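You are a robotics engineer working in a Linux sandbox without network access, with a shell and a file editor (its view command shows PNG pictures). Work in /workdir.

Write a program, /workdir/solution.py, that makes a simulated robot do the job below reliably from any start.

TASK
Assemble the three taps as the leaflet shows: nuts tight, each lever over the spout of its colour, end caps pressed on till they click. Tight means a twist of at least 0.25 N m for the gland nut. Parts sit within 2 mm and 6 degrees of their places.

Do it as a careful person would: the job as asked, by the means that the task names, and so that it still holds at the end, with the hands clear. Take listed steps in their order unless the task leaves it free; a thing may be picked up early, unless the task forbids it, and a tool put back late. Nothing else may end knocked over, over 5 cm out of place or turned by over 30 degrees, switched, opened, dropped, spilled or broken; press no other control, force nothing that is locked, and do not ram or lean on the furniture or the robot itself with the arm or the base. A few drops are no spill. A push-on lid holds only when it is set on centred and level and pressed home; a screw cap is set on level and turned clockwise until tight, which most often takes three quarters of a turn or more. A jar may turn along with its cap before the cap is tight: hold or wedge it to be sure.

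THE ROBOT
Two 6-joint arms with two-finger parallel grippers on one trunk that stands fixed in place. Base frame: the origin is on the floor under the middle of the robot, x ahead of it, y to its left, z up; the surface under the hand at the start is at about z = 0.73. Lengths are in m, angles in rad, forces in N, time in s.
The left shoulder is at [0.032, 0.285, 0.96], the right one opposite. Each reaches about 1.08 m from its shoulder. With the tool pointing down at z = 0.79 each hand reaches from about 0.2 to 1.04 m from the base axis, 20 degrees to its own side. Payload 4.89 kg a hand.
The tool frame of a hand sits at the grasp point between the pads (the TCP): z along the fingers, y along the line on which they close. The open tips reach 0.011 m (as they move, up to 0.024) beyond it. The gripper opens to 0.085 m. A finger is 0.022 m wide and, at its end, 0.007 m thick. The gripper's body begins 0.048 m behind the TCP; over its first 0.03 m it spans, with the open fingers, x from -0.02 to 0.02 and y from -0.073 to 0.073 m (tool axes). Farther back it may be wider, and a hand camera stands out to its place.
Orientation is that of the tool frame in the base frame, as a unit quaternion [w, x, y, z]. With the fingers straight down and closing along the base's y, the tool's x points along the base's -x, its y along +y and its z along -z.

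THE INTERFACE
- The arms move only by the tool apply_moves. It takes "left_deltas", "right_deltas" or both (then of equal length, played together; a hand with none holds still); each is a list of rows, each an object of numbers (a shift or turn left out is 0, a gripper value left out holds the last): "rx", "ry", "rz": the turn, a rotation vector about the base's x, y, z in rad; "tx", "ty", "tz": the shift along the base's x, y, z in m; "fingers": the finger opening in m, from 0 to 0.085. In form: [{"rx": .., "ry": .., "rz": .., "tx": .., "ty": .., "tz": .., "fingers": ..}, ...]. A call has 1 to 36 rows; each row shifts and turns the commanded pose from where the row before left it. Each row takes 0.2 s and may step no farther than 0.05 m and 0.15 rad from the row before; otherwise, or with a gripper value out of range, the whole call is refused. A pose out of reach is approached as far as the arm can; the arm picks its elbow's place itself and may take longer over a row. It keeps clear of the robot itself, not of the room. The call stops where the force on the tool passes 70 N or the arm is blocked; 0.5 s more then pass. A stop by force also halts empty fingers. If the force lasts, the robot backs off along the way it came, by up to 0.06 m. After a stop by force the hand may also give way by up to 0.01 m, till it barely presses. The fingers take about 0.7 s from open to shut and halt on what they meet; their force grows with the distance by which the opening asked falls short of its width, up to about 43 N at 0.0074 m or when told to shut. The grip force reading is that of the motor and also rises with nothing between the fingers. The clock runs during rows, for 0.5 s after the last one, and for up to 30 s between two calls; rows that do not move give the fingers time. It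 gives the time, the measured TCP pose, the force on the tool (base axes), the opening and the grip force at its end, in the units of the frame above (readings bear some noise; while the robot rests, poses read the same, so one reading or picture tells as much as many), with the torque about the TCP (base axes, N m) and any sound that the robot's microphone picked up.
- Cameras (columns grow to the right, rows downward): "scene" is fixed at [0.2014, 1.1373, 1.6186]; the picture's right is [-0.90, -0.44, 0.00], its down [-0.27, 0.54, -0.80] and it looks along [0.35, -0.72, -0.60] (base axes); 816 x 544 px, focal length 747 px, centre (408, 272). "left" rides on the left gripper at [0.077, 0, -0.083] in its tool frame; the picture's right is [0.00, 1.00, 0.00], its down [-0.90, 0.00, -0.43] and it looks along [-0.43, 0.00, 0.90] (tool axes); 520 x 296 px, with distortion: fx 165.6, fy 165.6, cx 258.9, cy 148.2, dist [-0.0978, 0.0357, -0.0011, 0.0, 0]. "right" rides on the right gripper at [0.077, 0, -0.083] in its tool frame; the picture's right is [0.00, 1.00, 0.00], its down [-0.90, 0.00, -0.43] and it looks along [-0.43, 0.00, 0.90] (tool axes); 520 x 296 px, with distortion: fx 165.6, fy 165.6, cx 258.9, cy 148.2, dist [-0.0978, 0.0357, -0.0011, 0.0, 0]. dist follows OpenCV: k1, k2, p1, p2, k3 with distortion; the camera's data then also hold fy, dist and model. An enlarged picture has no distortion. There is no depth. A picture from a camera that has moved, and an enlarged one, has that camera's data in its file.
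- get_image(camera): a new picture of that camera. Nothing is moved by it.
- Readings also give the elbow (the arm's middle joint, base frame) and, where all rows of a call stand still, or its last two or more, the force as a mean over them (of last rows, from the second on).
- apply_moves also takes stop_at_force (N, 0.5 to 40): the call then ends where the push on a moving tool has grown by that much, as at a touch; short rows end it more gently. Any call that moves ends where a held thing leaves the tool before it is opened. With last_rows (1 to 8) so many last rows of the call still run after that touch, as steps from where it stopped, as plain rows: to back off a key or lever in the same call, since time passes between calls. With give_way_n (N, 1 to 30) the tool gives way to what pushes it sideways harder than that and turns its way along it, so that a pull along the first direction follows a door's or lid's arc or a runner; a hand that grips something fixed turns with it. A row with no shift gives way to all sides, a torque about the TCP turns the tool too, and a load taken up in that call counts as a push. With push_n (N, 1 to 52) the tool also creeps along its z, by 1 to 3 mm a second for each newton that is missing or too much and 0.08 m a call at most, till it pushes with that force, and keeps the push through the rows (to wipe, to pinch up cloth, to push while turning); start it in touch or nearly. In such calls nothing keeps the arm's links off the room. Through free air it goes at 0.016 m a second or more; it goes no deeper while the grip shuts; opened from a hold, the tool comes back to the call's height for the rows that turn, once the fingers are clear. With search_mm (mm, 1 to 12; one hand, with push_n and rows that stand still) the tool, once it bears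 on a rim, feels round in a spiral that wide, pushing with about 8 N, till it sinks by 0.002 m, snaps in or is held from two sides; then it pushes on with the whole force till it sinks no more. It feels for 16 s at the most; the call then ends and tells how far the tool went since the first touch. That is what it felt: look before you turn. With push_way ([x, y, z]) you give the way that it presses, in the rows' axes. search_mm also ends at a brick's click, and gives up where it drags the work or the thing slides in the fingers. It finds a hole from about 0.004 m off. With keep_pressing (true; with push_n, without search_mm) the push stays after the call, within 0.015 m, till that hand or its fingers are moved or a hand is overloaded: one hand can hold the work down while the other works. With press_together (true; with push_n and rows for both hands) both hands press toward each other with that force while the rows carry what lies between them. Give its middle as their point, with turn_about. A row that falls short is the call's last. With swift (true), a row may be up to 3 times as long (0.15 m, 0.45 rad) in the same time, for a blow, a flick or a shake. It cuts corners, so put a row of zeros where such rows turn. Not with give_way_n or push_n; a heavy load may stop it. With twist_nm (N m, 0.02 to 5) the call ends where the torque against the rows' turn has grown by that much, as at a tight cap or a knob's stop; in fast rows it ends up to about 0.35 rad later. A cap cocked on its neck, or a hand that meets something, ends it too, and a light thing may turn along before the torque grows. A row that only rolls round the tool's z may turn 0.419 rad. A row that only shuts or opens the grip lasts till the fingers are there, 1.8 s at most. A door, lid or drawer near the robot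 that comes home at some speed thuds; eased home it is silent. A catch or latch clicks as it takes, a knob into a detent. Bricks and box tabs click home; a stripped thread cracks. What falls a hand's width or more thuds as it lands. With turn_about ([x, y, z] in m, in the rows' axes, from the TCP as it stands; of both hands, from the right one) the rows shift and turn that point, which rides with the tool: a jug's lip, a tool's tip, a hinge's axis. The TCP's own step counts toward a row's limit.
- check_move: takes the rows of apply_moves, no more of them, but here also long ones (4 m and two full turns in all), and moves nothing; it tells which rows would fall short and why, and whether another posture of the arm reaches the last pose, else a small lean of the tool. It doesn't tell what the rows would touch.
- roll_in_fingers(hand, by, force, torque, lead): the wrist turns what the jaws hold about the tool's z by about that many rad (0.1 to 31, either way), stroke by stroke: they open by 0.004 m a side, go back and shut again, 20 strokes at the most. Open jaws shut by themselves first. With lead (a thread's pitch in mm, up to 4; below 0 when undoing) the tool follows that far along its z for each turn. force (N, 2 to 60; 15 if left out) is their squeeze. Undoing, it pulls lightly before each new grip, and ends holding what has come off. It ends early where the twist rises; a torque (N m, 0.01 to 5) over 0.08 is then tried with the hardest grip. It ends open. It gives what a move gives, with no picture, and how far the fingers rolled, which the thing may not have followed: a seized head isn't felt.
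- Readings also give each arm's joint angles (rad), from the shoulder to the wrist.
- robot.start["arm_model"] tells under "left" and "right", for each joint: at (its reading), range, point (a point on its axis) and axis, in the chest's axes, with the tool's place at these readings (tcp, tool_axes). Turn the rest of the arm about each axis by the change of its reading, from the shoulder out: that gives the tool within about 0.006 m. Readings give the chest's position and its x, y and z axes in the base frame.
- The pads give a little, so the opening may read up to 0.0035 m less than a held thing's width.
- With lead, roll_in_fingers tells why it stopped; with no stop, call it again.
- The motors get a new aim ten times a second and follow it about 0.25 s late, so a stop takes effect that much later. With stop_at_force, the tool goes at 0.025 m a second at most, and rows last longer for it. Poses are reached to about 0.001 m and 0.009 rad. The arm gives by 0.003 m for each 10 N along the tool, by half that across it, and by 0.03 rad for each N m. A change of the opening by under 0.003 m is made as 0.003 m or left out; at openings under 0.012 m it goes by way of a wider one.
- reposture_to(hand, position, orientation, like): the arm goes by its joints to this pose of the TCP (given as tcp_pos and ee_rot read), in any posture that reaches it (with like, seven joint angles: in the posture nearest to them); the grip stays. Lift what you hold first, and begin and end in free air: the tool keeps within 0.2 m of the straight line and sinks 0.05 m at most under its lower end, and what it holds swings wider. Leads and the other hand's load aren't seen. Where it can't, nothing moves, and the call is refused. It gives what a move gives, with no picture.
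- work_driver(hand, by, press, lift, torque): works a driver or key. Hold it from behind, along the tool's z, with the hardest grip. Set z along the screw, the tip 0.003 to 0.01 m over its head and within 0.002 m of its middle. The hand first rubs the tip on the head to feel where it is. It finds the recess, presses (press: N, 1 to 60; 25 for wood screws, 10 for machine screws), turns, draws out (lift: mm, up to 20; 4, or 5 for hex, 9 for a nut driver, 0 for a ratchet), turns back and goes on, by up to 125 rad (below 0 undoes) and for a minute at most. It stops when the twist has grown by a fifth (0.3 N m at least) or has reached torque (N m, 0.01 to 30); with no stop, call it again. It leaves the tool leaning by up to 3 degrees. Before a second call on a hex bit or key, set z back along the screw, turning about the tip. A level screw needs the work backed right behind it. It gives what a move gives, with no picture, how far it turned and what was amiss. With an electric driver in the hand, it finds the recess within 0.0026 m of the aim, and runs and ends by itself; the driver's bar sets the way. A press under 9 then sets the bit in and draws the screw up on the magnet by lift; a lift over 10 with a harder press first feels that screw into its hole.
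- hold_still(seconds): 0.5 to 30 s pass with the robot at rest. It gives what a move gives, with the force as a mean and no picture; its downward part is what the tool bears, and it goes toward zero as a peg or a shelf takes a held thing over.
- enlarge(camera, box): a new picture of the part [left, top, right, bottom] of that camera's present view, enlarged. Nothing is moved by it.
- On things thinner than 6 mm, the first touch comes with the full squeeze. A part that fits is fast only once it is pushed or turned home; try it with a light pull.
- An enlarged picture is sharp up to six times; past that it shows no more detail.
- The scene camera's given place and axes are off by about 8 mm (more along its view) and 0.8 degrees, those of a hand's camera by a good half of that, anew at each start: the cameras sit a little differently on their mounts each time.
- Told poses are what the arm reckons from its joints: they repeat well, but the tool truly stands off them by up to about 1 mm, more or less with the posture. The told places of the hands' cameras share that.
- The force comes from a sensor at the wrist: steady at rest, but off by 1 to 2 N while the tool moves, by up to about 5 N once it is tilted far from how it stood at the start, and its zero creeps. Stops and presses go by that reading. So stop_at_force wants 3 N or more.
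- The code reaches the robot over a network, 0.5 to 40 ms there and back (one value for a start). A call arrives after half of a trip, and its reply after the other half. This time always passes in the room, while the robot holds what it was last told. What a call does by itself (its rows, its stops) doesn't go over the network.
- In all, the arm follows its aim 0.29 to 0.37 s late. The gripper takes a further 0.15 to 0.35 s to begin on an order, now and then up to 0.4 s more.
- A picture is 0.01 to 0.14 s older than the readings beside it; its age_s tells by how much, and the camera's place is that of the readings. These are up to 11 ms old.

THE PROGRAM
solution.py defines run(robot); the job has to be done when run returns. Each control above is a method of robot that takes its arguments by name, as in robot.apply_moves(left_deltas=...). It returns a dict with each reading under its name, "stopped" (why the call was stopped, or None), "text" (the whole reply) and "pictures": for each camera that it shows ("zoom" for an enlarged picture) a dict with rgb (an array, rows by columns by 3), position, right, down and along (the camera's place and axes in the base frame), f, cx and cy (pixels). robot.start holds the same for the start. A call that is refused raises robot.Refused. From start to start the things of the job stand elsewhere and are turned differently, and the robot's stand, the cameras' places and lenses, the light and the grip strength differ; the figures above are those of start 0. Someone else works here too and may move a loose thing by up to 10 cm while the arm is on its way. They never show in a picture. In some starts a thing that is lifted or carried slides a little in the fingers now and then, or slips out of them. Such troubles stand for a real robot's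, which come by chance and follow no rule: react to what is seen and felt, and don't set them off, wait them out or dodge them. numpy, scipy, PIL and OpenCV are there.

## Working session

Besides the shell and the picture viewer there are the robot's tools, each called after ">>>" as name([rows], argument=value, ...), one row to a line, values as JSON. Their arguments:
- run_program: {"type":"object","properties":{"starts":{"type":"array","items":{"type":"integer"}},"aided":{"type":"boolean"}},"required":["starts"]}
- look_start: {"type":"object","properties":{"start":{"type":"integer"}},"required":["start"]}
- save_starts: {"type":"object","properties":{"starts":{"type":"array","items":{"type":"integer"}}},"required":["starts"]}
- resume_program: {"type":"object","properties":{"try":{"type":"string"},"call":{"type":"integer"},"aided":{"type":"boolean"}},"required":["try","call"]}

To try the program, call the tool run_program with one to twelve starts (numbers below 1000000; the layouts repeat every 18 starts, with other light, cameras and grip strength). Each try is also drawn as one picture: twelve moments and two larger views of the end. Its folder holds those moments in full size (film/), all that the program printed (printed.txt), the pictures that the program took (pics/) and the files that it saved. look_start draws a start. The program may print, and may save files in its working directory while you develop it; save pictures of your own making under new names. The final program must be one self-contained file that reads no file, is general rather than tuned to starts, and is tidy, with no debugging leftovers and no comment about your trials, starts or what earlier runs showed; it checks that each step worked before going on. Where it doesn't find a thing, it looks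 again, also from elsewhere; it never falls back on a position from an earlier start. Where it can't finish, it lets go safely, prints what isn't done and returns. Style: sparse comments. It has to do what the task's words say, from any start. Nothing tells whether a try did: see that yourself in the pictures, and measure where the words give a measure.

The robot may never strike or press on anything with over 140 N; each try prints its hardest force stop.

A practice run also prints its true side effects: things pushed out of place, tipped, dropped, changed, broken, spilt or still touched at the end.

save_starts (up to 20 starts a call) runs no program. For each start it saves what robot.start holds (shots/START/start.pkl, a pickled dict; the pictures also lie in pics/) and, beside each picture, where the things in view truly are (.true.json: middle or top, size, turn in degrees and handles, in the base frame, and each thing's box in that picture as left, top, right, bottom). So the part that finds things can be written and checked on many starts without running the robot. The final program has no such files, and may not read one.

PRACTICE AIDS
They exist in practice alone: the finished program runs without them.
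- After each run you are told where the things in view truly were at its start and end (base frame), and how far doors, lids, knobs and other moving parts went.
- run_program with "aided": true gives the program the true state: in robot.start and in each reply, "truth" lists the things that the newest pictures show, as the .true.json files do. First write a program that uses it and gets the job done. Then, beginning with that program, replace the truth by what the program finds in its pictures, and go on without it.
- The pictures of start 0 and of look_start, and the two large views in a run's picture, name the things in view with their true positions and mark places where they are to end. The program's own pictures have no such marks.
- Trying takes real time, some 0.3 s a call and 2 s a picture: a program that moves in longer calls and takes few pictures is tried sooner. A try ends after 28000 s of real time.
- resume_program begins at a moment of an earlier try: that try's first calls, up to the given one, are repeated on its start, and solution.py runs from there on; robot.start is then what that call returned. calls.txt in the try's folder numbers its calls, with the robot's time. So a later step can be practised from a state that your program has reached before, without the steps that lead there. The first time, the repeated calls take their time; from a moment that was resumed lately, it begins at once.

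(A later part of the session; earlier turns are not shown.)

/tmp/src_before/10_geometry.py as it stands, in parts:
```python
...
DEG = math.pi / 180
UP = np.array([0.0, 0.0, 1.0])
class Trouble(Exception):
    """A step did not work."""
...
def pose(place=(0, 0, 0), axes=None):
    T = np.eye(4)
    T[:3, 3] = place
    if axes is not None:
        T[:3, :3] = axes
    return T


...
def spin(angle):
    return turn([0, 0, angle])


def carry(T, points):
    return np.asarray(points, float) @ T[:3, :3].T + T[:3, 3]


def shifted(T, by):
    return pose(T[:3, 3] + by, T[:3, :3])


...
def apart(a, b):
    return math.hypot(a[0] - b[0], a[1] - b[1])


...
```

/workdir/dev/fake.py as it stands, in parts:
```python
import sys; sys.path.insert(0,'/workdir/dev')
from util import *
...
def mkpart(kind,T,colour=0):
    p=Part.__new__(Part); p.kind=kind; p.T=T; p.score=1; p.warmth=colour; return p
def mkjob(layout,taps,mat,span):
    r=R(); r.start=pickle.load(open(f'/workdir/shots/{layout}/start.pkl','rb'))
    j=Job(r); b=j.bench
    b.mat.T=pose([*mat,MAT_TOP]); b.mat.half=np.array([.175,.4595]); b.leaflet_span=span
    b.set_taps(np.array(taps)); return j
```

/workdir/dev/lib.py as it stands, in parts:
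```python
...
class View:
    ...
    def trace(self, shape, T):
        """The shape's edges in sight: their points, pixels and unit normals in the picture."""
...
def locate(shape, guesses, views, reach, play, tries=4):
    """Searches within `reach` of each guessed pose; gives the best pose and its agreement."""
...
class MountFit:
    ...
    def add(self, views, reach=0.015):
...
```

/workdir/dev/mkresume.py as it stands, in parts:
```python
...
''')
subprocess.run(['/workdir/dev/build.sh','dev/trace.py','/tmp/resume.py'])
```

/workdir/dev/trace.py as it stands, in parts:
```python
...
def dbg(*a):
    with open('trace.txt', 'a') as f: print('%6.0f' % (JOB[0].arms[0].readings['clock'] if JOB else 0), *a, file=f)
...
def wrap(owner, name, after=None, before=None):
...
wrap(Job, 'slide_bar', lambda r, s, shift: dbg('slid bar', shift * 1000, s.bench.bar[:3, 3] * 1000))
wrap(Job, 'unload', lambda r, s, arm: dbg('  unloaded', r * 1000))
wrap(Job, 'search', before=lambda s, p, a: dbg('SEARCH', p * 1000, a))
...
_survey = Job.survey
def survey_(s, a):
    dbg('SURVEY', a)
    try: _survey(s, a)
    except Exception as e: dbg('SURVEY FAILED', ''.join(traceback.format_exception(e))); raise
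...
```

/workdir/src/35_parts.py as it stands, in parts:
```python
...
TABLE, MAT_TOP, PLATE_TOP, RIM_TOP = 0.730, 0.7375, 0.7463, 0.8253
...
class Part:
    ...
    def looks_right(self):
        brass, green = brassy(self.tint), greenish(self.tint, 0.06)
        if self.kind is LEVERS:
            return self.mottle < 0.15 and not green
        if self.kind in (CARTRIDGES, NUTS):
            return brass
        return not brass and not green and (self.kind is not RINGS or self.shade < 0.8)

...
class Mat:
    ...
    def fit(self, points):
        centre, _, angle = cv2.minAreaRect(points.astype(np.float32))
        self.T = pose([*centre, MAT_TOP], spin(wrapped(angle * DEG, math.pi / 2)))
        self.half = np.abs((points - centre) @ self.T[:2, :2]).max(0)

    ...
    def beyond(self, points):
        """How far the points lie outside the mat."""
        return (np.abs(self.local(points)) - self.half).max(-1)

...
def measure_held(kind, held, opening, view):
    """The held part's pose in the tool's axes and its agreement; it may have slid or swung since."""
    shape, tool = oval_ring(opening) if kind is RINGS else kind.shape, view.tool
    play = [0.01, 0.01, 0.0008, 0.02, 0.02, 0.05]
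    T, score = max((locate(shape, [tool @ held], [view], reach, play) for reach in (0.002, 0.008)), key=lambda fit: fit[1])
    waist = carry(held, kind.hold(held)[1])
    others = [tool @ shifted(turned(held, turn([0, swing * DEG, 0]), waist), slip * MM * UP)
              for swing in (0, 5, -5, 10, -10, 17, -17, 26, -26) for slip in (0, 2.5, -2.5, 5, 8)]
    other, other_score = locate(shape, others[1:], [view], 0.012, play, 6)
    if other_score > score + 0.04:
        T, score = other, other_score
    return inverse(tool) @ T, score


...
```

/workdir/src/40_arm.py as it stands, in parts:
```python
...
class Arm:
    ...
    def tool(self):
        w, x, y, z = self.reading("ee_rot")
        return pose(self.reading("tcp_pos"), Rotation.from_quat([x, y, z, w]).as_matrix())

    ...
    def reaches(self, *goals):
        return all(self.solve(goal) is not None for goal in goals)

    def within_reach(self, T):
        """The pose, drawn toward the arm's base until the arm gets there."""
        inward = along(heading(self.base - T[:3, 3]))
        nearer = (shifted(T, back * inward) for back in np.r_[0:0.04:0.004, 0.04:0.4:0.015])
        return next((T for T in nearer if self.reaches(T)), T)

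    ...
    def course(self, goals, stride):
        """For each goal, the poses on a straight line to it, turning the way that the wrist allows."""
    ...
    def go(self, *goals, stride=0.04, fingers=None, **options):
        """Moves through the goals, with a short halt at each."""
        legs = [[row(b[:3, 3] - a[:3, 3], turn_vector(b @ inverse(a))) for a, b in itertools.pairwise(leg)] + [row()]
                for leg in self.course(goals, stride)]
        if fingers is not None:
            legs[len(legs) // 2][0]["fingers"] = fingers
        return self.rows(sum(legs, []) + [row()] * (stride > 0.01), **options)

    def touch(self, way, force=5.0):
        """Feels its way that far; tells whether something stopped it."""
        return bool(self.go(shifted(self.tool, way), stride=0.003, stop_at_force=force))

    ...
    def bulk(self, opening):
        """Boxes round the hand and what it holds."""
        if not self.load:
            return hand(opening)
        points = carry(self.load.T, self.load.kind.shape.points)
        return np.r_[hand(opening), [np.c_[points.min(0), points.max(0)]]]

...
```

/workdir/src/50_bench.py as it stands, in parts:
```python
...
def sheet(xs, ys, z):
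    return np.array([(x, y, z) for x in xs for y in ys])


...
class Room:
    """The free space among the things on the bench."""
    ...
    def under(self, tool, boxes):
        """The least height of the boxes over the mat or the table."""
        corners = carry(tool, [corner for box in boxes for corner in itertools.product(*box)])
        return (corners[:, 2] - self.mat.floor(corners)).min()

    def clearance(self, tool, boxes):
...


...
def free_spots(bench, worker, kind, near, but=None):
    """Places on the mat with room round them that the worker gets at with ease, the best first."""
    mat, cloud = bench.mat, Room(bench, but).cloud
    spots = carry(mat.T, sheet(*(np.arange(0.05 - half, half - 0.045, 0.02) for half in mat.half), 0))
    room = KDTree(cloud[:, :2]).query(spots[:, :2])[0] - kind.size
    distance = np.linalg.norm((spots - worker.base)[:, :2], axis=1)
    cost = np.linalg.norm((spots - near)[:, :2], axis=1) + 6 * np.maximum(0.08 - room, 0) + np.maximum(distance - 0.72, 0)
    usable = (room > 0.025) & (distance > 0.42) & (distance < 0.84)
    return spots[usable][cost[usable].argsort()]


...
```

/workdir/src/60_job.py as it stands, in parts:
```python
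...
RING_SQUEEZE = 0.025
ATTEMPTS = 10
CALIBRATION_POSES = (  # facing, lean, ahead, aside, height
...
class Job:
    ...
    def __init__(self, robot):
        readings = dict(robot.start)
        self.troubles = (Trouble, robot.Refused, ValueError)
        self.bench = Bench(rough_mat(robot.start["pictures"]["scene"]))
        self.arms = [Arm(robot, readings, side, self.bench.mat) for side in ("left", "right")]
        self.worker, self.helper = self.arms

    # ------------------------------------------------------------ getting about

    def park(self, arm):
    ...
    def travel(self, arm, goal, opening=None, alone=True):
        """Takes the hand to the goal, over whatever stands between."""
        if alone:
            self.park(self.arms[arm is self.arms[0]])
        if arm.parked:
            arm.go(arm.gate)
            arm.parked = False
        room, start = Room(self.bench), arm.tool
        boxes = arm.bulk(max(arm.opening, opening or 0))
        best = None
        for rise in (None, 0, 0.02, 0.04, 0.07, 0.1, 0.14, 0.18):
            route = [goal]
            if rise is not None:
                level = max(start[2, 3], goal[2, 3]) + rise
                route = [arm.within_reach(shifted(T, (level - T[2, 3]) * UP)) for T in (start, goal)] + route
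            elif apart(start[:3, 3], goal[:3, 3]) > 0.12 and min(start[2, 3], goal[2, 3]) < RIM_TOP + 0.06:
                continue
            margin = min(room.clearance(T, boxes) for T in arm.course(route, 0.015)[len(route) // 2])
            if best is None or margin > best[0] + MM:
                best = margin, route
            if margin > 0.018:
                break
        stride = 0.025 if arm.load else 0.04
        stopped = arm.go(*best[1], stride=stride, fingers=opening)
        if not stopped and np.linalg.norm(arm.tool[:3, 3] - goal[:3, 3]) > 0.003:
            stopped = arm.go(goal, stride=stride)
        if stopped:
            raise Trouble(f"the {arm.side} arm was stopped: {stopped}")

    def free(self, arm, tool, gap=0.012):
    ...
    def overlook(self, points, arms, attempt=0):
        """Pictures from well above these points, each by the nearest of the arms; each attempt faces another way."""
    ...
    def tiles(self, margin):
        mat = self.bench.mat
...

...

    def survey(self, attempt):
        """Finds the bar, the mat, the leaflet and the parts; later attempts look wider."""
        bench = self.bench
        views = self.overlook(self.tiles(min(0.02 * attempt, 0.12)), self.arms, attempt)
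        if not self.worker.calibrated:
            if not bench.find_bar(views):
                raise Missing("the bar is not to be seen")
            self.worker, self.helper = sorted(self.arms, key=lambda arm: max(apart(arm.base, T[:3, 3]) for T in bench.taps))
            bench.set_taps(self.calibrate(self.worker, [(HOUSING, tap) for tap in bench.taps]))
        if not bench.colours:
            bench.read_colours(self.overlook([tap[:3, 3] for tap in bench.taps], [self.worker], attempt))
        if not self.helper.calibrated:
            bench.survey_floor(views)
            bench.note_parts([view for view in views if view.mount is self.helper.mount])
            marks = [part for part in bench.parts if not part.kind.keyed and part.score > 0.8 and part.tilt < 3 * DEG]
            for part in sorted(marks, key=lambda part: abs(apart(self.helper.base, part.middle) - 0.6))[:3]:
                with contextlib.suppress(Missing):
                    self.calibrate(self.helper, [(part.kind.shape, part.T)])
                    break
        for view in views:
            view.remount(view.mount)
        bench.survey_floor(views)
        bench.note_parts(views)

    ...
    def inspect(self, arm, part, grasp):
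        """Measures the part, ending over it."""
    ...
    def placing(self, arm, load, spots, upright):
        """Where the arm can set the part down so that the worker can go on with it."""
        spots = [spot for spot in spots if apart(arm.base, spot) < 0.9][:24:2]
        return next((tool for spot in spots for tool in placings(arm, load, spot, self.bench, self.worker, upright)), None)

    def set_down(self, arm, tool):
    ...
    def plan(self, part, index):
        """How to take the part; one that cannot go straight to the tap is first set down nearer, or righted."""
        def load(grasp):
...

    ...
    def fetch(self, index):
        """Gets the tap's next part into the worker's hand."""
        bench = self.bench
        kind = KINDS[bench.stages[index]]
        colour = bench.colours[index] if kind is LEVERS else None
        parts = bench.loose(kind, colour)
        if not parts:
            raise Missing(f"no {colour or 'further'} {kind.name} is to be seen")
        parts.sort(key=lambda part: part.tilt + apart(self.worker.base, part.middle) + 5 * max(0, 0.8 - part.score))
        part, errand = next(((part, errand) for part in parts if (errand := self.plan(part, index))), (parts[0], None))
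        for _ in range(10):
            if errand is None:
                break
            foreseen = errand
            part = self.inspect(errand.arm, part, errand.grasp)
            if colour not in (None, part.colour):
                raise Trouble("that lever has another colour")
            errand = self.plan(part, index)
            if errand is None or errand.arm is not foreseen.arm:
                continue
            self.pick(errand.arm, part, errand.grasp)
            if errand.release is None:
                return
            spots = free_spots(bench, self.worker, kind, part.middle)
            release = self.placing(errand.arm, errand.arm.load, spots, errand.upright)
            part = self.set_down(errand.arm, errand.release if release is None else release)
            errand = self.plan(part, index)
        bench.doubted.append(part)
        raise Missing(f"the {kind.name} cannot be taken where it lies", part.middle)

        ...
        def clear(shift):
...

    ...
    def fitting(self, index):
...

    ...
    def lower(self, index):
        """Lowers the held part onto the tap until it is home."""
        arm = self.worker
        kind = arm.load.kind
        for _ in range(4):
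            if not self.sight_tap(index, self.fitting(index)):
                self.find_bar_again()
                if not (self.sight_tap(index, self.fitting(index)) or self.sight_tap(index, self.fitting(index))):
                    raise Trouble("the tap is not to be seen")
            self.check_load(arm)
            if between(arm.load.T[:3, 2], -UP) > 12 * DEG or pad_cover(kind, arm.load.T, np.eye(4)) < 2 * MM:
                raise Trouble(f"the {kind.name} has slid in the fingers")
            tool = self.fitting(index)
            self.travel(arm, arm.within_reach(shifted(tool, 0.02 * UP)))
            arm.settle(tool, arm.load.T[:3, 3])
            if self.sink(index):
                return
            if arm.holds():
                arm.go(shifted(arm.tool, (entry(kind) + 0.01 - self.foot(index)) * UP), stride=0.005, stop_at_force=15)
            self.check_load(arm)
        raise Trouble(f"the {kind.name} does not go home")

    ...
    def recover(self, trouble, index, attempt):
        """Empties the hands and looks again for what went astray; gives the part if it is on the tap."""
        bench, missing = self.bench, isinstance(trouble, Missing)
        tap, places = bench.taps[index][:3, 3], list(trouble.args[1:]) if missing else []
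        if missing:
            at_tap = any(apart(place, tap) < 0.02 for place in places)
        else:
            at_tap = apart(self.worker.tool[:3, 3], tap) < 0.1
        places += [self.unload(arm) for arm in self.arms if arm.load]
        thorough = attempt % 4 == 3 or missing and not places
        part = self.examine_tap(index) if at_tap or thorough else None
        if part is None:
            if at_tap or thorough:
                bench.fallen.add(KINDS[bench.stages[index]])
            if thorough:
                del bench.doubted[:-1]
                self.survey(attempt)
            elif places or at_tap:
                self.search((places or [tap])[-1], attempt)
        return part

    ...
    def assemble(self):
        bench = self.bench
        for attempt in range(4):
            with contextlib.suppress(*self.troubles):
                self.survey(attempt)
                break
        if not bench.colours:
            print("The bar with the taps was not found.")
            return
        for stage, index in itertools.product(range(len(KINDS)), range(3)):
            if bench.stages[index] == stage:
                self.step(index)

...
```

```bash
cd /workdir && cp -r src /tmp/src_025 && python3 - <<'EOF'
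import re
def sub(f,a,b,n=1):
    s=open(f).read(); assert s.count(a)==n,(f,a,s.count(a)); open(f,'w').write(s.replace(a,b))
P,B,J='src/35_parts.py','src/50_bench.py','src/60_job.py'
sub(P,"return self.mottle < 0.15 and not green","return (self.mottle < 0.15 or self.score > 0.85) and not green")
sub(P,"""    T, score = max((locate(shape, [tool @ held], [view], reach, play) for reach in (0.002, 0.008)), key=lambda fit: fit[1])
""","""    fits = [locate(shape, [tool @ held], [view], reach, play) for reach in (0, 0.002, 0.008)]
    T, score = max(fits, key=lambda fit: fit[1])
""")
sub(B,'''    """Places on the mat with room round them that the worker gets at with ease, the best first."""
    mat, cloud = bench.mat, Room(bench, but).cloud
    spots = carry(mat.T, sheet(*(np.arange(0.05 - half, half - 0.045, 0.02) for half in mat.half), 0))
    room = KDTree(cloud[:, :2]).query(spots[:, :2])[0] - kind.size
    distance = np.linalg.norm((spots - worker.base)[:, :2], axis=1)
    cost = np.linalg.norm((spots - near)[:, :2], axis=1) + 6 * np.maximum(0.08 - room, 0) + np.maximum(distance - 0.72, 0)
''','''    """Places on the mat, or else just before it, with room round them and in the worker's easy reach; the best first."""
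    mat, cloud = bench.mat, Room(bench, but).cloud
    xs, ys = (np.arange(0.05 - half, half - 0.045, 0.02) for half in mat.half)
    spots = carry(mat.T, np.r_[sheet(xs, ys, 0), sheet(-mat.half[0] - [0.06, 0.09], ys, TABLE - MAT_TOP)])
    room = KDTree(cloud[:, :2]).query(spots[:, :2])[0] - kind.size
    distance = np.linalg.norm((spots - worker.base)[:, :2], axis=1)
    cost = np.linalg.norm((spots - near)[:, :2], axis=1) + 0.5 * (mat.beyond(spots) > 0)
    cost += 6 * np.maximum(0.08 - room, 0) + np.maximum(distance - 0.72, 0)
''')
sub(J,"ATTEMPTS = 10","ATTEMPTS = 14")
sub(J,"""        self.worker, self.helper = self.arms

""","""        self.worker, self.helper = self.arms
        self.surveys = 0

""")
sub(J,'''        stride = 0.025 if arm.load else 0.04
        stopped = arm.go(*best[1], stride=stride, fingers=opening)
        if not stopped and np.linalg.norm(arm.tool[:3, 3] - goal[:3, 3]) > 0.003:
            stopped = arm.go(goal, stride=stride)
        if stopped:
            raise Trouble(f"the {arm.side} arm was stopped: {stopped}")
''','''        arm.follow(best[1], opening)

    def carry_low(self, arm, goal):
        """Brings the held part as near to the goal as it gets close over the bench, whence it would not fall far."""
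        room, boxes = Room(self.bench), arm.bulk(arm.opening)
        start = arm.within_reach(shifted(arm.tool, max(0, 0.04 - room.under(arm.tool, boxes)) * UP))
        end = shifted(goal, (start - goal)[2, 3] * UP)
        length = apart(start[:3, 3], end[:3, 3])
        for short in np.arange(0.06, length - 0.04, 0.025):
            route = [start, shifted(end, (start - end)[:3, 3] * short / length)]
            if arm.reaches(*route) and all(room.clearance(T, boxes) > 0.017 for T in arm.course(route, 0.015)[1]):
                arm.follow(route)
                break
''')
sub('src/40_arm.py','''    def touch(self, way''','''    def follow(self, route, fingers=None):
        """Moves through free air."""
        stride = 0.025 if self.load else 0.04
        stopped = self.go(*route, stride=stride, fingers=fingers)
        if not stopped and np.linalg.norm((self.tool - route[-1])[:3, 3]) > 0.003:
            stopped = self.go(route[-1], stride=stride)
        if stopped:
            raise Trouble(f"the {self.side} arm was stopped: {stopped}")

    def touch(self, way''')
sub(J,'''    def survey(self, attempt):
        """Finds the bar, the mat, the leaflet and the parts; later attempts look wider."""
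        bench = self.bench
        views = self.overlook(self.tiles(min(0.02 * attempt, 0.12)), self.arms, attempt)
''','''    def survey(self):
        """Finds the bar, the mat, the leaflet and the parts; later surveys look wider."""
        bench, attempt = self.bench, self.surveys
        self.surveys += 1
        views = self.overlook(self.tiles(min(0.06 * attempt, 0.12)), self.arms, attempt)
''')
sub(J,"self.survey(attempt)","self.survey()",2)
sub(J,"        for attempt in range(4):\n            with contextlib","        for _ in range(4):\n            with contextlib")
sub(J,'''        spots = [spot for spot in spots if apart(arm.base, spot) < 0.9][:24:2]
''','''        spots = [spot for spot in spots if apart(arm.base, spot) < 0.9]
        spots = spots[:10:2] + spots[10::2 + len(spots) // 10]
''')
sub(J,'''        for _ in range(10):
            if errand is None:
                break
            foreseen = errand
            part = self.inspect(errand.arm, part, errand.grasp)
''','''        witnesses = set()
        for _ in range(10):
            if errand is None:
                break
            part = self.inspect(errand.arm, part, errand.grasp)
            witnesses.add(errand.arm)
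''')
sub(J,"errand.arm is not foreseen.arm","errand.arm not in witnesses")
sub(J,'''errand.release if release is None else release)
''','''errand.release if release is None else release)
            witnesses.clear()
''')
sub(J,'''        kind = arm.load.kind
        for _ in range(4):
            if not self.sight_tap''','''        kind = arm.load.kind
        self.carry_low(arm, self.fitting(index))
        for _ in range(4):
            if not self.sight_tap''')
T='dev/trace.py'
sub(T,"""def survey_(s, a):
    dbg('SURVEY', a)
    try: _survey(s, a)""","""def survey_(s):
    dbg('SURVEY', s.surveys)
    try: _survey(s)""")
sub(T,"wrap(Job, 'unload'","wrap(Job, 'carry_low', lambda r, s, arm, goal: dbg('  low', arm.tool[:3, 3] * 1000, 'short %.0f' % (apart(arm.tool[:3, 3], goal[:3, 3]) * 1000)))\nwrap(Job, 'unload'")
EOF
dev/build.sh dev/trace.py && cat > /tmp/t.py <<'EOF'
import sys; sys.path.insert(0,'/workdir/dev')
from fake import *
j=mkjob(6,np.array([[696.7,120.5,823.7],[791.9,121.3,824.6],[887.1,122.1,825.4]])/1000,(0.8413,0.1953),(-.11,.36)); b=j.bench
b.stages=[5,4,4]; b.colours=['white','orange','blue']
def put(kind,x,y,yaw=0,w=0):
    T=pose([0,0,MAT_TOP],spin(yaw*DEG)); T=shifted(T,np.r_[np.array([x,y])/1000-carry(T,kind.middle)[:2],0]); p=mkpart(kind,T,w); b.parts.append(p); return p
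put(LEVERS,905,214,171,-.35); p=put(LEVERS,918,-230,-4,.44)
for x,y in((688.7,197.5),(733.9,-34.8),(742.3,-237.5)): put(CAPS,x,y)
t=time.time(); e=j.plan(p,1); print(time.time()-t, e and (e.arm.side,e.release[:3,3]))
EOF
python3 /tmp/t.py; cat src/10_geometry.py | sed -n 1,105p
```

```text
1.9756138324737549 ('right', array([ 0.62, -0.06,  0.76]))
import contextlib
import functools
import itertools
import math
import re
from collections import namedtuple

import cv2
import numpy as np
from scipy.optimize import least_squares
from scipy.spatial import KDTree
from scipy.spatial.transform import Rotation

MM = 0.001
DEG = math.pi / 180
UP = np.array([0.0, 0.0, 1.0])


class Trouble(Exception):
    """A step did not work."""


class Missing(Trouble):
    """A thing has to be looked for, round the points that follow the message or else everywhere."""


# ---------------------------------------------------------------- poses (4 x 4)

def pose(place=(0, 0, 0), axes=None):
    T = np.eye(4)
    T[:3, 3] = place
    if axes is not None:
        T[:3, :3] = axes
    return T


def turn(vector):
    return cv2.Rodrigues(np.array(vector, float))[0]


def turn_vector(axes):
    return Rotation.from_matrix(axes[:3, :3]).as_rotvec()


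def spin(angle):
    return turn([0, 0, angle])


def carry(T, points):
    return np.asarray(points, float) @ T[:3, :3].T + T[:3, 3]


def shifted(T, by):
    return pose(T[:3, 3] + by, T[:3, :3])


def turned(T, axes, about):
    return pose(about + axes @ (T[:3, 3] - about), axes @ T[:3, :3])


def along(angle):
    return np.array([math.cos(angle), math.sin(angle), 0.0])


def heading(vector):
    return math.atan2(vector[1], vector[0])


def wrapped(angle, period=2 * math.pi):
    return (angle + period / 2) % period - period / 2


def between(a, b):
    return math.atan2(np.linalg.norm(np.cross(a, b)), a @ b)


def aligning(a, b):
    """The shortest turn that takes direction a to direction b."""
    axis = np.cross(a, b)
    return turn(axis * between(a, b) / max(np.linalg.norm(axis), 1e-12))


def apart(a, b):
    return math.hypot(a[0] - b[0], a[1] - b[1])


def downward(facing, lean=0.0):
    """Tool axes: the camera looks out along `facing`, and the fingers lean that way by `lean`."""
    return spin(facing) @ turn([0, -lean, 0]) @ np.diag([-1.0, 1.0, -1.0])


def frame(y, z):
    """Axes with this y, and with z as near to the given one as that allows."""
    x = np.cross(y, z)
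    x, y = x / np.linalg.norm(x), y / np.linalg.norm(y)
    return np.array([x, y, np.cross(x, y)]).T


def facing_of(tool):
    return heading(-tool[:3, 0])


def inverse(T):
    return np.linalg.inv(T)
```

>>> run_program(starts=[204,202,206,207,198,200,201,203,205,209,210,213])

```text
start 204: the program ran to its end; ended at 1679 s after 754 calls; force stops 0; side effects: none; picture: runs/026_start204/film.png
truly, at the start (base frame, m): tap bar middle [0.849, 0.084, 0.782], turned -3.0 degrees; tap cartridge middle [0.823, 0.355, 0.774], turned -17.0 degrees; sealing ring middle [0.978, 0.402, 0.742], turned -148.0 degrees; chrome collar middle [0.937, -0.021, 0.743], turned -91.0 degrees; white lever middle [0.796, -0.116, 0.745], turned -125.0 degrees; tap cartridge middle [1.007, 0.578, 0.774], turned 88.0 degrees; sealing ring middle [0.861, 0.632, 0.742], turned -145.0 degrees; chrome collar middle [0.873, -0.088, 0.743], turned -100.0 degrees; orange lever middle [0.918, -0.229, 0.745], turned -4.0 degrees; tap cartridge middle [0.918, 0.533, 0.774], turned 27.0 degrees; sealing ring middle [0.866, 0.546, 0.742], turned 76.0 degrees; chrome collar middle [1.014, -0.081, 0.743], turned -111.0 degrees; blue lever middle [0.904, 0.215, 0.745], turned 170.0 degrees; gland nut middle [0.766, 0.287, 0.748], turned 65.0 degrees; end cap middle [0.688, 0.198, 0.743], turned 173.0 degrees; gland nut middle [0.713, 0.476, 0.748], turned -48.0 degrees
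truly, at the end (base frame, m): tap bar middle [0.792, 0.104, 0.781], turned 0.0 degrees; tap cartridge middle [0.697, 0.118, 0.834], turned 0.0 degrees; sealing ring middle [0.887, 0.119, 0.83], turned 180.0 degrees; chrome collar middle [0.792, 0.118, 0.842], turned -94.0 degrees; white lever middle [0.697, 0.099, 0.855], turned 0.0 degrees; sealing ring middle [0.792, 0.119, 0.829], turned 172.0 degrees; chrome collar middle [0.697, 0.118, 0.842], turned -90.0 degrees; orange lever middle [0.792, 0.1, 0.856], turned 2.0 degrees; chrome collar middle [0.887, 0.119, 0.843], turned -90.0 degrees; blue lever middle [0.886, 0.1, 0.857], turned 0.0 degrees; gland nut middle [0.887, 0.12, 0.827], turned -2.0 degrees; end cap middle [0.696, 0.118, 0.868], turned -141.0 degrees; gland nut middle [0.697, 0.119, 0.826], turned -134.0 degrees; end cap middle [0.792, 0.119, 0.869], turned -12.0 degrees; gland nut middle [0.792, 0.119, 0.827], turned 69.0 degrees; end cap middle [0.887, 0.119, 0.87], turned 166.0 degrees

start 202: the program ran to its end; ended at 1749 s after 790 calls; force stops 0; side effects: none; picture: runs/026_start202/film.png
truly, at the start (base frame, m): tap bar middle [0.725, 0.245, 0.782], turned -89.0 degrees; tap cartridge middle [0.82, 0.45, 0.774], turned -86.0 degrees; sealing ring middle [0.739, 0.454, 0.742], turned 122.0 degrees; chrome collar middle [0.846, 0.037, 0.743], turned -175.0 degrees; white lever middle [0.726, -0.049, 0.745], turned -92.0 degrees; tap cartridge middle [0.871, 0.56, 0.774], turned -9.0 degrees; sealing ring middle [0.655, 0.634, 0.742], turned -37.0 degrees; chrome collar middle [0.876, -0.135, 0.743], turned 87.0 degrees; orange lever middle [0.733, -0.219, 0.744], turned -102.0 degrees; tap cartridge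 middle [0.872, 0.467, 0.774], turned -168.0 degrees; sealing ring middle [0.792, 0.573, 0.742], turned 43.0 degrees; chrome collar middle [0.75, -0.111, 0.743], turned 37.0 degrees; blue lever middle [0.681, 0.034, 0.745], turned -88.0 degrees; gland nut middle [0.517, 0.357, 0.746], turned 31.0 degrees; end cap middle [0.601, 0.027, 0.743], turned -89.0 degrees; gland nut middle [0.589, 0.399, 0.748], turned 140.0 degrees
truly, at the end (base frame, m): tap bar middle [0.726, 0.245, 0.782], turned -89.0 degrees; sealing ring middle [0.742, 0.245, 0.83], turned 167.0 degrees; chrome collar middle [0.738, 0.34, 0.843], turned -144.0 degrees; white lever middle [0.719, 0.34, 0.857], turned -90.0 degrees; sealing ring middle [0.739, 0.34, 0.83], turned -50.0 degrees; chrome collar middle [0.741, 0.246, 0.843], turned 114.0 degrees; orange lever middle [0.722, 0.246, 0.857], turned -91.0 degrees; sealing ring middle [0.744, 0.15, 0.83], turned 1.0 degrees; chrome collar middle [0.742, 0.15, 0.844], turned 37.0 degrees; blue lever middle [0.724, 0.15, 0.857], turned -89.0 degrees; gland nut middle [0.741, 0.245, 0.828], turned -50.0 degrees; end cap middle [0.738, 0.341, 0.87], turned -42.0 degrees; gland nut middle [0.738, 0.34, 0.828], turned 79.0 degrees; end cap middle [0.741, 0.245, 0.87], turned -72.0 degrees; gland nut middle [0.743, 0.15, 0.828], turned 102.0 degrees; end cap middle [0.743, 0.15, 0.87], turned -155.0 degrees

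start 206: the program ran to its end; ended at 1829 s after 796 calls; force stops 0; side effects: none; picture: runs/026_start206/film.png
truly, at the start (base frame, m): tap bar middle [0.777, 0.189, 0.782], turned -91.0 degrees; tap cartridge middle [0.894, 0.247, 0.774], turned 152.0 degrees; sealing ring middle [0.824, 0.407, 0.742], turned -158.0 degrees; chrome collar middle [0.879, 0.032, 0.743], turned 118.0 degrees; white lever middle [0.771, -0.094, 0.745], turned -158.0 degrees; tap cartridge middle [0.927, 0.496, 0.774], turned -177.0 degrees; sealing ring middle [0.918, 0.299, 0.742], turned 51.0 degrees; chrome collar middle [0.911, 0.112, 0.743], turned 53.0 degrees; orange lever middle [0.895, -0.231, 0.745], turned 100.0 degrees; tap cartridge middle [0.734, 0.459, 0.774], turned -127.0 degrees; sealing ring middle [0.799, 0.594, 0.742], turned 49.0 degrees; chrome collar middle [0.752, -0.281, 0.741], turned 25.0 degrees; blue lever middle [0.799, -0.022, 0.745], turned -105.0 degrees; gland nut middle [0.627, 0.112, 0.748], turned 13.0 degrees; end cap middle [0.674, 0.055, 0.743], turned -15.0 degrees; gland nut middle [0.615, 0.286, 0.748], turned -77.0 degrees
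truly, at the end (base frame, m): tap bar middle [0.777, 0.189, 0.782], turned -91.0 degrees; tap cartridge middle [0.79, 0.093, 0.836], turned -93.0 degrees; chrome collar middle [0.792, 0.188, 0.843], turned 71.0 degrees; white lever middle [0.775, 0.283, 0.857], turned -90.0 degrees; sealing ring middle [0.79, 0.092, 0.83], turned 25.0 degrees; chrome collar middle [0.793, 0.283, 0.843], turned 82.0 degrees; orange lever middle [0.773, 0.189, 0.857], turned -94.0 degrees; tap cartridge middle [0.794, 0.283, 0.836], turned -90.0 degrees; sealing ring middle [0.794, 0.282, 0.83], turned 25.0 degrees; chrome collar middle [0.789, 0.092, 0.843], turned -13.0 degrees; blue lever middle [0.771, 0.093, 0.857], turned -92.0 degrees; gland nut middle [0.79, 0.093, 0.828], turned -60.0 degrees; end cap middle [0.794, 0.283, 0.87], turned -13.0 degrees; gland nut middle [0.794, 0.283, 0.828], turned -131.0 degrees; end cap middle [0.792, 0.188, 0.87], turned -77.0 degrees; gland nut middle [0.792, 0.188, 0.828], turned 8.0 degrees

start 207: the program ran to its end; ended at 1413 s after 648 calls; force stops 0; side effects: none; picture: runs/026_start207/film.png
truly, at the start (base frame, m): tap bar middle [0.658, 0.361, 0.782], turned 82.0 degrees; tap cartridge middle [0.811, 0.322, 0.774], turned 92.0 degrees; sealing ring middle [0.772, 0.458, 0.742], turned 126.0 degrees; chrome collar middle [0.805, 0.025, 0.743], turned -90.0 degrees; white lever middle [0.724, -0.054, 0.745], turned -41.0 degrees; tap cartridge middle [0.778, 0.693, 0.774], turned 79.0 degrees; sealing ring middle [0.649, 0.641, 0.742], turned -34.0 degrees; chrome collar middle [0.821, -0.069, 0.743], turned -128.0 degrees; orange lever middle [0.652, -0.227, 0.743], turned 43.0 degrees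; tap cartridge middle [0.949, 0.562, 0.742], turned -97.0 degrees; sealing ring middle [0.796, 0.63, 0.742], turned -86.0 degrees; chrome collar middle [0.868, 0.086, 0.743], turned -92.0 degrees; blue lever middle [0.721, 0.026, 0.745], turned -55.0 degrees; gland nut middle [0.513, 0.524, 0.745], turned 3.0 degrees; end cap middle [0.635, 0.11, 0.743], turned -167.0 degrees; gland nut middle [0.519, 0.609, 0.746], turned -48.0 degrees
truly, at the end (base frame, m): tap bar middle [0.658, 0.361, 0.782], turned 82.0 degrees; tap cartridge middle [0.63, 0.268, 0.836], turned 78.0 degrees; sealing ring middle [0.644, 0.363, 0.83], turned 84.0 degrees; chrome collar middle [0.63, 0.269, 0.843], turned -68.0 degrees; white lever middle [0.649, 0.265, 0.857], turned 79.0 degrees; tap cartridge middle [0.644, 0.363, 0.836], turned 83.0 degrees; sealing ring middle [0.631, 0.269, 0.83], turned -64.0 degrees; chrome collar middle [0.656, 0.458, 0.843], turned -97.0 degrees; orange lever middle [0.663, 0.36, 0.857], turned 83.0 degrees; tap cartridge middle [0.656, 0.457, 0.836], turned -100.0 degrees; sealing ring middle [0.656, 0.457, 0.83], turned -111.0 degrees; chrome collar middle [0.643, 0.363, 0.844], turned -68.0 degrees; blue lever middle [0.675, 0.454, 0.857], turned 80.0 degrees; gland nut middle [0.643, 0.363, 0.828], turned 9.0 degrees; end cap middle [0.63, 0.268, 0.87], turned -143.0 degrees; gland nut middle [0.656, 0.457, 0.828], turned -101.0 degrees

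start 198: the program ran to its end; ended at 2086 s after 1010 calls; force stops 0; side effects: none; picture: runs/026_start198/film.png
truly, at the start (base frame, m): tap bar middle [0.739, 0.136, 0.782], turned -70.0 degrees; tap cartridge middle [0.778, 0.352, 0.774], turned 159.0 degrees; sealing ring middle [0.889, 0.269, 0.742], turned 49.0 degrees; chrome collar middle [0.75, -0.073, 0.743], turned -93.0 degrees; white lever middle [0.715, -0.173, 0.745], turned -80.0 degrees; tap cartridge middle [0.932, 0.405, 0.774], turned -155.0 degrees; sealing ring middle [0.807, 0.575, 0.742], turned 37.0 degrees; chrome collar middle [0.892, -0.141, 0.743], turned -53.0 degrees; orange lever middle [0.704, -0.25, 0.745], turned 27.0 degrees; tap cartridge middle [0.853, 0.484, 0.774], turned 80.0 degrees; sealing ring middle [0.728, 0.555, 0.742], turned 85.0 degrees; chrome collar middle [0.887, -0.33, 0.743], turned -47.0 degrees; blue lever middle [0.908, -0.032, 0.745], turned 3.0 degrees; gland nut middle [0.594, 0.383, 0.748], turned -46.0 degrees; end cap middle [0.645, -0.079, 0.743], turned -91.0 degrees; gland nut middle [0.661, 0.475, 0.748], turned -104.0 degrees
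truly, at the end (base frame, m): tap bar middle [0.739, 0.135, 0.782], turned -70.0 degrees; tap cartridge middle [0.721, 0.23, 0.836], turned 108.0 degrees; sealing ring middle [0.785, 0.05, 0.83], turned 16.0 degrees; chrome collar middle [0.72, 0.23, 0.843], turned -58.0 degrees; white lever middle [0.702, 0.224, 0.857], turned -72.0 degrees; sealing ring middle [0.753, 0.14, 0.83], turned 11.0 degrees; chrome collar middle [0.753, 0.14, 0.843], turned -9.0 degrees; orange lever middle [0.734, 0.134, 0.857], turned -72.0 degrees; tap cartridge middle [0.753, 0.14, 0.836], turned 108.0 degrees; sealing ring middle [0.721, 0.23, 0.83], turned 56.0 degrees; chrome collar middle [0.784, 0.051, 0.843], turned -96.0 degrees; blue lever middle [0.766, 0.045, 0.857], turned -72.0 degrees; gland nut middle [0.721, 0.23, 0.828], turned -104.0 degrees; end cap middle [0.721, 0.23, 0.87], turned -67.0 degrees; gland nut middle [0.753, 0.14, 0.828], turned 174.0 degrees; end cap middle [0.753, 0.14, 0.87], turned 30.0 degrees

start 200: the program ran to its end; ended at 1244 s after 532 calls; force stops 0; side effects: none; picture: runs/026_start200/film.png
truly, at the start (base frame, m): tap bar middle [0.64, 0.301, 0.782], turned 92.0 degrees; tap cartridge middle [0.773, 0.455, 0.774], turned 67.0 degrees; sealing ring middle [0.702, 0.556, 0.742], turned 28.0 degrees; chrome collar middle [0.81, 0.131, 0.743], turned 177.0 degrees; white lever middle [0.718, 0.013, 0.745], turned -46.0 degrees; tap cartridge middle [0.785, 0.798, 0.774], turned -66.0 degrees; sealing ring middle [0.734, 0.785, 0.742], turned 151.0 degrees; chrome collar middle [0.828, -0.089, 0.743], turned -21.0 degrees; orange lever middle [0.682, -0.086, 0.745], turned 21.0 degrees; tap cartridge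 middle [0.707, 0.712, 0.774], turned -113.0 degrees; sealing ring middle [0.649, 0.591, 0.742], turned 59.0 degrees; chrome collar middle [0.608, -0.041, 0.743], turned -88.0 degrees; blue lever middle [0.803, 0.373, 0.745], turned 11.0 degrees; gland nut middle [0.537, 0.799, 0.748], turned -123.0 degrees; end cap middle [0.481, 0.396, 0.743], turned -136.0 degrees; gland nut middle [0.501, 0.533, 0.748], turned 122.0 degrees
truly, at the end (base frame, m): tap bar middle [0.64, 0.301, 0.782], turned 92.0 degrees; tap cartridge middle [0.629, 0.205, 0.836], turned 90.0 degrees; sealing ring middle [0.626, 0.299, 0.83], turned 15.0 degrees; chrome collar middle [0.625, 0.3, 0.843], turned -166.0 degrees; white lever middle [0.648, 0.205, 0.857], turned 90.0 degrees; tap cartridge middle [0.622, 0.395, 0.836], turned -89.0 degrees; sealing ring middle [0.623, 0.395, 0.83], turned 123.0 degrees; chrome collar middle [0.622, 0.395, 0.843], turned 10.0 degrees; orange lever middle [0.645, 0.301, 0.857], turned 94.0 degrees; tap cartridge middle [0.625, 0.3, 0.836], turned -86.0 degrees; sealing ring middle [0.629, 0.205, 0.83], turned 16.0 degrees; chrome collar middle [0.629, 0.206, 0.843], turned -71.0 degrees; blue lever middle [0.642, 0.396, 0.857], turned 91.0 degrees; gland nut middle [0.622, 0.395, 0.828], turned 155.0 degrees; end cap middle [0.629, 0.205, 0.87], turned -163.0 degrees; gland nut middle [0.629, 0.205, 0.828], turned 17.0 degrees

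start 201: the program ran to its end; ended at 2333 s after 1206 calls; force stops 0; side effects: none; picture: runs/026_start201/film.png
truly, at the start (base frame, m): tap bar middle [0.725, 0.19, 0.782], turned -90.0 degrees; tap cartridge middle [0.846, 0.389, 0.774], turned -114.0 degrees; sealing ring middle [0.852, 0.295, 0.742], turned -88.0 degrees; chrome collar middle [0.827, -0.006, 0.743], turned -14.0 degrees; white lever middle [0.701, -0.105, 0.745], turned -90.0 degrees; tap cartridge middle [0.84, 0.456, 0.774], turned -147.0 degrees; sealing ring middle [0.749, 0.412, 0.742], turned -20.0 degrees; chrome collar middle [0.717, -0.269, 0.743], turned 1.0 degrees; orange lever middle [0.741, -0.198, 0.745], turned -30.0 degrees; tap cartridge middle [0.784, 0.727, 0.742], turned -15.0 degrees; sealing ring middle [0.687, 0.589, 0.742], turned -147.0 degrees; chrome collar middle [0.808, -0.263, 0.743], turned 140.0 degrees; blue lever middle [0.851, 0.184, 0.745], turned 124.0 degrees; gland nut middle [0.506, 0.085, 0.74], turned -142.0 degrees; end cap middle [0.628, 0.007, 0.743], turned 93.0 degrees; gland nut middle [0.512, 0.31, 0.745], turned 16.0 degrees
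truly, at the end (base frame, m): tap bar middle [0.725, 0.19, 0.782], turned -90.0 degrees; tap cartridge middle [0.74, 0.19, 0.836], turned -92.0 degrees; sealing ring middle [0.852, 0.295, 0.742], turned -88.0 degrees; chrome collar middle [0.827, -0.006, 0.743], turned -14.0 degrees; white lever middle [0.701, -0.105, 0.745], turned -90.0 degrees; tap cartridge middle [0.74, 0.285, 0.836], turned -92.0 degrees; sealing ring middle [0.749, 0.412, 0.742], turned -20.0 degrees; chrome collar middle [0.717, -0.269, 0.743], turned 1.0 degrees; orange lever middle [0.741, -0.198, 0.745], turned -30.0 degrees; tap cartridge middle [0.74, 0.095, 0.836], turned -88.0 degrees; sealing ring middle [0.687, 0.589, 0.742], turned -147.0 degrees; chrome collar middle [0.808, -0.263, 0.743], turned 140.0 degrees; blue lever middle [0.851, 0.184, 0.745], turned 124.0 degrees; gland nut middle [0.506, 0.085, 0.74], turned -142.0 degrees; end cap middle [0.628, 0.007, 0.743], turned 93.0 degrees; gland nut middle [0.512, 0.31, 0.745], turned 16.0 degrees
Tap 1: the sealing ring cannot be taken where it lies.
Tap 2: the sealing ring cannot be taken where it lies.
Tap 3: the sealing ring cannot be taken where it lies.
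Not done on tap 1: sealing ring, gland nut, collar, lever, end cap.
Not done on tap 2: sealing ring, gland nut, collar, lever, end cap.
Not done on tap 3: sealing ring, gland nut, collar, lever, end cap.

start 203: the program ran to its end; ended at 1647 s after 711 calls; force stops 0; side effects: none; picture: runs/026_start203/film.png
truly, at the start (base frame, m): tap bar middle [0.825, 0.14, 0.782], turned -90.0 degrees; tap cartridge middle [0.807, 0.339, 0.774], turned 59.0 degrees; sealing ring middle [0.945, 0.124, 0.742], turned -66.0 degrees; chrome collar middle [0.938, -0.043, 0.743], turned -128.0 degrees; white lever middle [0.844, -0.157, 0.745], turned -5.0 degrees; tap cartridge middle [0.892, 0.477, 0.774], turned -86.0 degrees; sealing ring middle [0.914, 0.593, 0.742], turned -20.0 degrees; chrome collar middle [0.896, -0.323, 0.743], turned -152.0 degrees; orange lever middle [0.784, -0.226, 0.745], turned 167.0 degrees; tap cartridge middle [0.748, 0.494, 0.774], turned -91.0 degrees; sealing ring middle [0.908, 0.534, 0.742], turned 166.0 degrees; chrome collar middle [0.973, -0.176, 0.743], turned -25.0 degrees; blue lever middle [0.876, -0.077, 0.745], turned 9.0 degrees; gland nut middle [0.711, 0.305, 0.748], turned 119.0 degrees; end cap middle [0.695, -0.075, 0.743], turned -90.0 degrees; gland nut middle [0.638, 0.352, 0.748], turned 63.0 degrees
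truly, at the end (base frame, m): tap bar middle [0.825, 0.141, 0.782], turned -90.0 degrees; tap cartridge middle [0.84, 0.141, 0.836], turned 89.0 degrees; chrome collar middle [0.84, 0.236, 0.843], turned -90.0 degrees; white lever middle [0.82, 0.236, 0.857], turned -91.0 degrees; sealing ring middle [0.84, 0.142, 0.83], turned -61.0 degrees; chrome collar middle [0.84, 0.047, 0.843], turned 171.0 degrees; orange lever middle [0.821, 0.141, 0.857], turned -91.0 degrees; tap cartridge middle [0.84, 0.236, 0.836], turned -91.0 degrees; chrome collar middle [0.84, 0.141, 0.844], turned 12.0 degrees; blue lever middle [0.82, 0.047, 0.857], turned -92.0 degrees; gland nut middle [0.84, 0.046, 0.828], turned 32.0 degrees; end cap middle [0.84, 0.236, 0.87], turned -45.0 degrees; gland nut middle [0.84, 0.236, 0.828], turned 25.0 degrees; end cap middle [0.84, 0.141, 0.87], turned -75.0 degrees; gland nut middle [0.84, 0.141, 0.828], turned -56.0 degrees; end cap middle [0.84, 0.046, 0.87], turned -134.0 degrees

start 205: the program ran to its end; ended at 1500 s after 643 calls; force stops 0; side effects: none; picture: runs/026_start205/film.png
truly, at the start (base frame, m): tap bar middle [0.819, 0.177, 0.782], turned -92.0 degrees; tap cartridge middle [0.864, 0.368, 0.774], turned -3.0 degrees; sealing ring middle [0.947, 0.37, 0.742], turned -93.0 degrees; chrome collar middle [0.939, 0.173, 0.743], turned -141.0 degrees; white lever middle [0.76, -0.108, 0.745], turned -147.0 degrees; tap cartridge middle [0.77, 0.452, 0.774], turned -47.0 degrees; sealing ring middle [0.818, 0.646, 0.739], turned -15.0 degrees; chrome collar middle [0.835, -0.109, 0.743], turned 117.0 degrees; orange lever middle [0.76, -0.27, 0.745], turned -44.0 degrees; tap cartridge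 middle [0.958, 0.495, 0.774], turned -59.0 degrees; sealing ring middle [0.855, 0.549, 0.742], turned -7.0 degrees; chrome collar middle [0.87, -0.237, 0.743], turned 25.0 degrees; blue lever middle [0.929, 0.013, 0.745], turned 38.0 degrees; gland nut middle [0.7, 0.176, 0.748], turned -13.0 degrees; end cap middle [0.683, -0.035, 0.743], turned -92.0 degrees; gland nut middle [0.673, 0.44, 0.748], turned 166.0 degrees
truly, at the end (base frame, m): tap bar middle [0.819, 0.176, 0.782], turned -92.0 degrees; tap cartridge middle [0.834, 0.176, 0.836], turned -92.0 degrees; sealing ring middle [0.834, 0.176, 0.83], turned -116.0 degrees; chrome collar middle [0.836, 0.271, 0.843], turned -97.0 degrees; white lever middle [0.817, 0.272, 0.857], turned -94.0 degrees; tap cartridge middle [0.837, 0.271, 0.836], turned -94.0 degrees; sealing ring middle [0.832, 0.08, 0.83], turned -139.0 degrees; chrome collar middle [0.835, 0.175, 0.843], turned 139.0 degrees; orange lever middle [0.815, 0.176, 0.857], turned -91.0 degrees; sealing ring middle [0.837, 0.271, 0.83], turned -27.0 degrees; chrome collar middle [0.831, 0.081, 0.843], turned 31.0 degrees; blue lever middle [0.813, 0.081, 0.857], turned -91.0 degrees; gland nut middle [0.832, 0.081, 0.828], turned -102.0 degrees; end cap middle [0.837, 0.271, 0.87], turned -47.0 degrees; gland nut middle [0.837, 0.271, 0.828], turned 99.0 degrees; end cap middle [0.834, 0.176, 0.87], turned -132.0 degrees

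start 209: the program ran to its end; ended at 1813 s after 857 calls; force stops 0; side effects: none; picture: runs/026_start209/film.png
truly, at the start (base frame, m): tap bar middle [0.82, 0.289, 0.782], turned 4.0 degrees; tap cartridge middle [0.94, 0.405, 0.774], turned -90.0 degrees; sealing ring middle [0.847, 0.121, 0.742], turned 57.0 degrees; chrome collar middle [0.999, -0.03, 0.743], turned -84.0 degrees; white lever middle [0.851, -0.105, 0.745], turned -90.0 degrees; tap cartridge middle [0.984, 0.419, 0.774], turned 45.0 degrees; sealing ring middle [0.992, 0.491, 0.742], turned -116.0 degrees; chrome collar middle [0.82, -0.234, 0.743], turned -87.0 degrees; orange lever middle [0.937, -0.226, 0.745], turned 59.0 degrees; tap cartridge middle [0.873, 0.421, 0.774], turned 135.0 degrees; sealing ring middle [1.034, 0.441, 0.74], turned -84.0 degrees; chrome collar middle [0.983, -0.14, 0.743], turned 168.0 degrees; blue lever middle [0.851, -0.002, 0.745], turned 147.0 degrees; gland nut middle [0.69, 0.411, 0.748], turned 110.0 degrees; end cap middle [0.77, 0.096, 0.743], turned -79.0 degrees; gland nut middle [0.759, 0.58, 0.748], turned -93.0 degrees
truly, at the end (base frame, m): tap bar middle [0.82, 0.289, 0.782], turned 4.0 degrees; tap cartridge middle [0.819, 0.304, 0.836], turned -177.0 degrees; sealing ring middle [0.725, 0.296, 0.83], turned 74.0 degrees; chrome collar middle [0.819, 0.304, 0.843], turned -18.0 degrees; white lever middle [0.726, 0.277, 0.857], turned 2.0 degrees; tap cartridge middle [0.914, 0.31, 0.836], turned 0.0 degrees; sealing ring middle [0.819, 0.303, 0.83], turned -131.0 degrees; chrome collar middle [0.725, 0.297, 0.844], turned -22.0 degrees; orange lever middle [0.82, 0.285, 0.857], turned 3.0 degrees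; tap cartridge middle [0.725, 0.297, 0.836], turned -178.0 degrees; chrome collar middle [0.913, 0.31, 0.844], turned -142.0 degrees; blue lever middle [0.914, 0.291, 0.857], turned 0.0 degrees; gland nut middle [0.725, 0.297, 0.828], turned 143.0 degrees; end cap middle [0.725, 0.297, 0.87], turned -54.0 degrees; gland nut middle [0.914, 0.31, 0.828], turned -147.0 degrees; end cap middle [0.819, 0.304, 0.87], turned 2.0 degrees

start 210: the program ran to its end; ended at 1378 s after 608 calls; force stops 0; side effects: none; picture: runs/026_start210/film.png
truly, at the start (base frame, m): tap bar middle [0.72, 0.165, 0.782], turned -90.0 degrees; tap cartridge middle [0.818, 0.264, 0.774], turned 130.0 degrees; sealing ring middle [0.829, 0.36, 0.742], turned -105.0 degrees; chrome collar middle [0.854, 0.088, 0.743], turned 156.0 degrees; white lever middle [0.709, -0.139, 0.745], turned -74.0 degrees; tap cartridge middle [0.954, 0.507, 0.742], turned 101.0 degrees; sealing ring middle [0.706, 0.4, 0.742], turned -127.0 degrees; chrome collar middle [0.713, -0.299, 0.742], turned 82.0 degrees; orange lever middle [0.635, -0.227, 0.745], turned -167.0 degrees; tap cartridge middle [0.793, 0.472, 0.774], turned 67.0 degrees; sealing ring middle [0.871, 0.306, 0.742], turned -31.0 degrees; chrome collar middle [0.837, -0.279, 0.743], turned 162.0 degrees; blue lever middle [0.848, 0.005, 0.745], turned -58.0 degrees; gland nut middle [0.57, 0.358, 0.748], turned -162.0 degrees; end cap middle [0.623, -0.006, 0.743], turned 75.0 degrees; gland nut middle [0.567, 0.291, 0.748], turned 179.0 degrees
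truly, at the end (base frame, m): tap bar middle [0.72, 0.164, 0.782], turned -90.0 degrees; tap cartridge middle [0.735, 0.165, 0.836], turned 87.0 degrees; sealing ring middle [0.735, 0.164, 0.83], turned -124.0 degrees; chrome collar middle [0.734, 0.259, 0.843], turned -159.0 degrees; white lever middle [0.715, 0.26, 0.857], turned -94.0 degrees; tap cartridge middle [0.735, 0.07, 0.836], turned 90.0 degrees; sealing ring middle [0.735, 0.259, 0.83], turned -118.0 degrees; chrome collar middle [0.734, 0.07, 0.843], turned 45.0 degrees; orange lever middle [0.715, 0.165, 0.857], turned -93.0 degrees; tap cartridge middle [0.735, 0.259, 0.836], turned 86.0 degrees; sealing ring middle [0.735, 0.069, 0.83], turned -60.0 degrees; chrome collar middle [0.734, 0.165, 0.843], turned -162.0 degrees; blue lever middle [0.715, 0.069, 0.857], turned -90.0 degrees; gland nut middle [0.735, 0.164, 0.828], turned 153.0 degrees; end cap middle [0.735, 0.259, 0.87], turned 146.0 degrees; gland nut middle [0.735, 0.069, 0.828], turned 97.0 degrees

start 213: the program ran to its end; ended at 1298 s after 579 calls; force stops 0; side effects: none; picture: runs/026_start213/film.png
truly, at the start (base frame, m): tap bar middle [0.672, 0.238, 0.782], turned 165.0 degrees; tap cartridge middle [0.775, 0.486, 0.774], turned -1.0 degrees; sealing ring middle [0.686, 0.418, 0.742], turned 167.0 degrees; chrome collar middle [0.82, 0.084, 0.743], turned 83.0 degrees; white lever middle [0.729, -0.08, 0.745], turned -86.0 degrees; tap cartridge middle [0.842, 0.631, 0.774], turned 65.0 degrees; sealing ring middle [0.77, 0.692, 0.742], turned -109.0 degrees; chrome collar middle [0.767, -0.169, 0.742], turned 71.0 degrees; orange lever middle [0.638, -0.127, 0.745], turned 63.0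 degrees; tap cartridge middle [0.847, 0.714, 0.774], turned 132.0 degrees; sealing ring middle [0.72, 0.76, 0.741], turned -124.0 degrees; chrome collar middle [0.841, -0.077, 0.743], turned 99.0 degrees; blue lever middle [0.72, 0.088, 0.745], turned -35.0 degrees; gland nut middle [0.606, 0.577, 0.748], turned 15.0 degrees; end cap middle [0.619, 0.113, 0.743], turned 166.0 degrees; gland nut middle [0.633, 0.652, 0.748], turned 69.0 degrees
truly, at the end (base frame, m): tap bar middle [0.672, 0.238, 0.782], turned 166.0 degrees; tap cartridge middle [0.76, 0.2, 0.836], turned -18.0 degrees; sealing ring middle [0.76, 0.2, 0.83], turned 147.0 degrees; chrome collar middle [0.759, 0.199, 0.843], turned 100.0 degrees; white lever middle [0.765, 0.218, 0.857], turned 163.0 degrees; tap cartridge middle [0.668, 0.223, 0.836], turned -15.0 degrees; sealing ring middle [0.668, 0.223, 0.83], turned -155.0 degrees; chrome collar middle [0.576, 0.247, 0.843], turned 30.0 degrees; orange lever middle [0.673, 0.242, 0.857], turned 165.0 degrees; tap cartridge middle [0.577, 0.247, 0.836], turned 162.0 degrees; sealing ring middle [0.576, 0.247, 0.83], turned 129.0 degrees; chrome collar middle [0.668, 0.223, 0.844], turned 115.0 degrees; blue lever middle [0.582, 0.266, 0.857], turned 163.0 degrees; gland nut middle [0.668, 0.224, 0.828], turned -10.0 degrees; end cap middle [0.76, 0.2, 0.87], turned 178.0 degrees; gland nut middle [0.576, 0.247, 0.828], turned -32.0 degrees
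```

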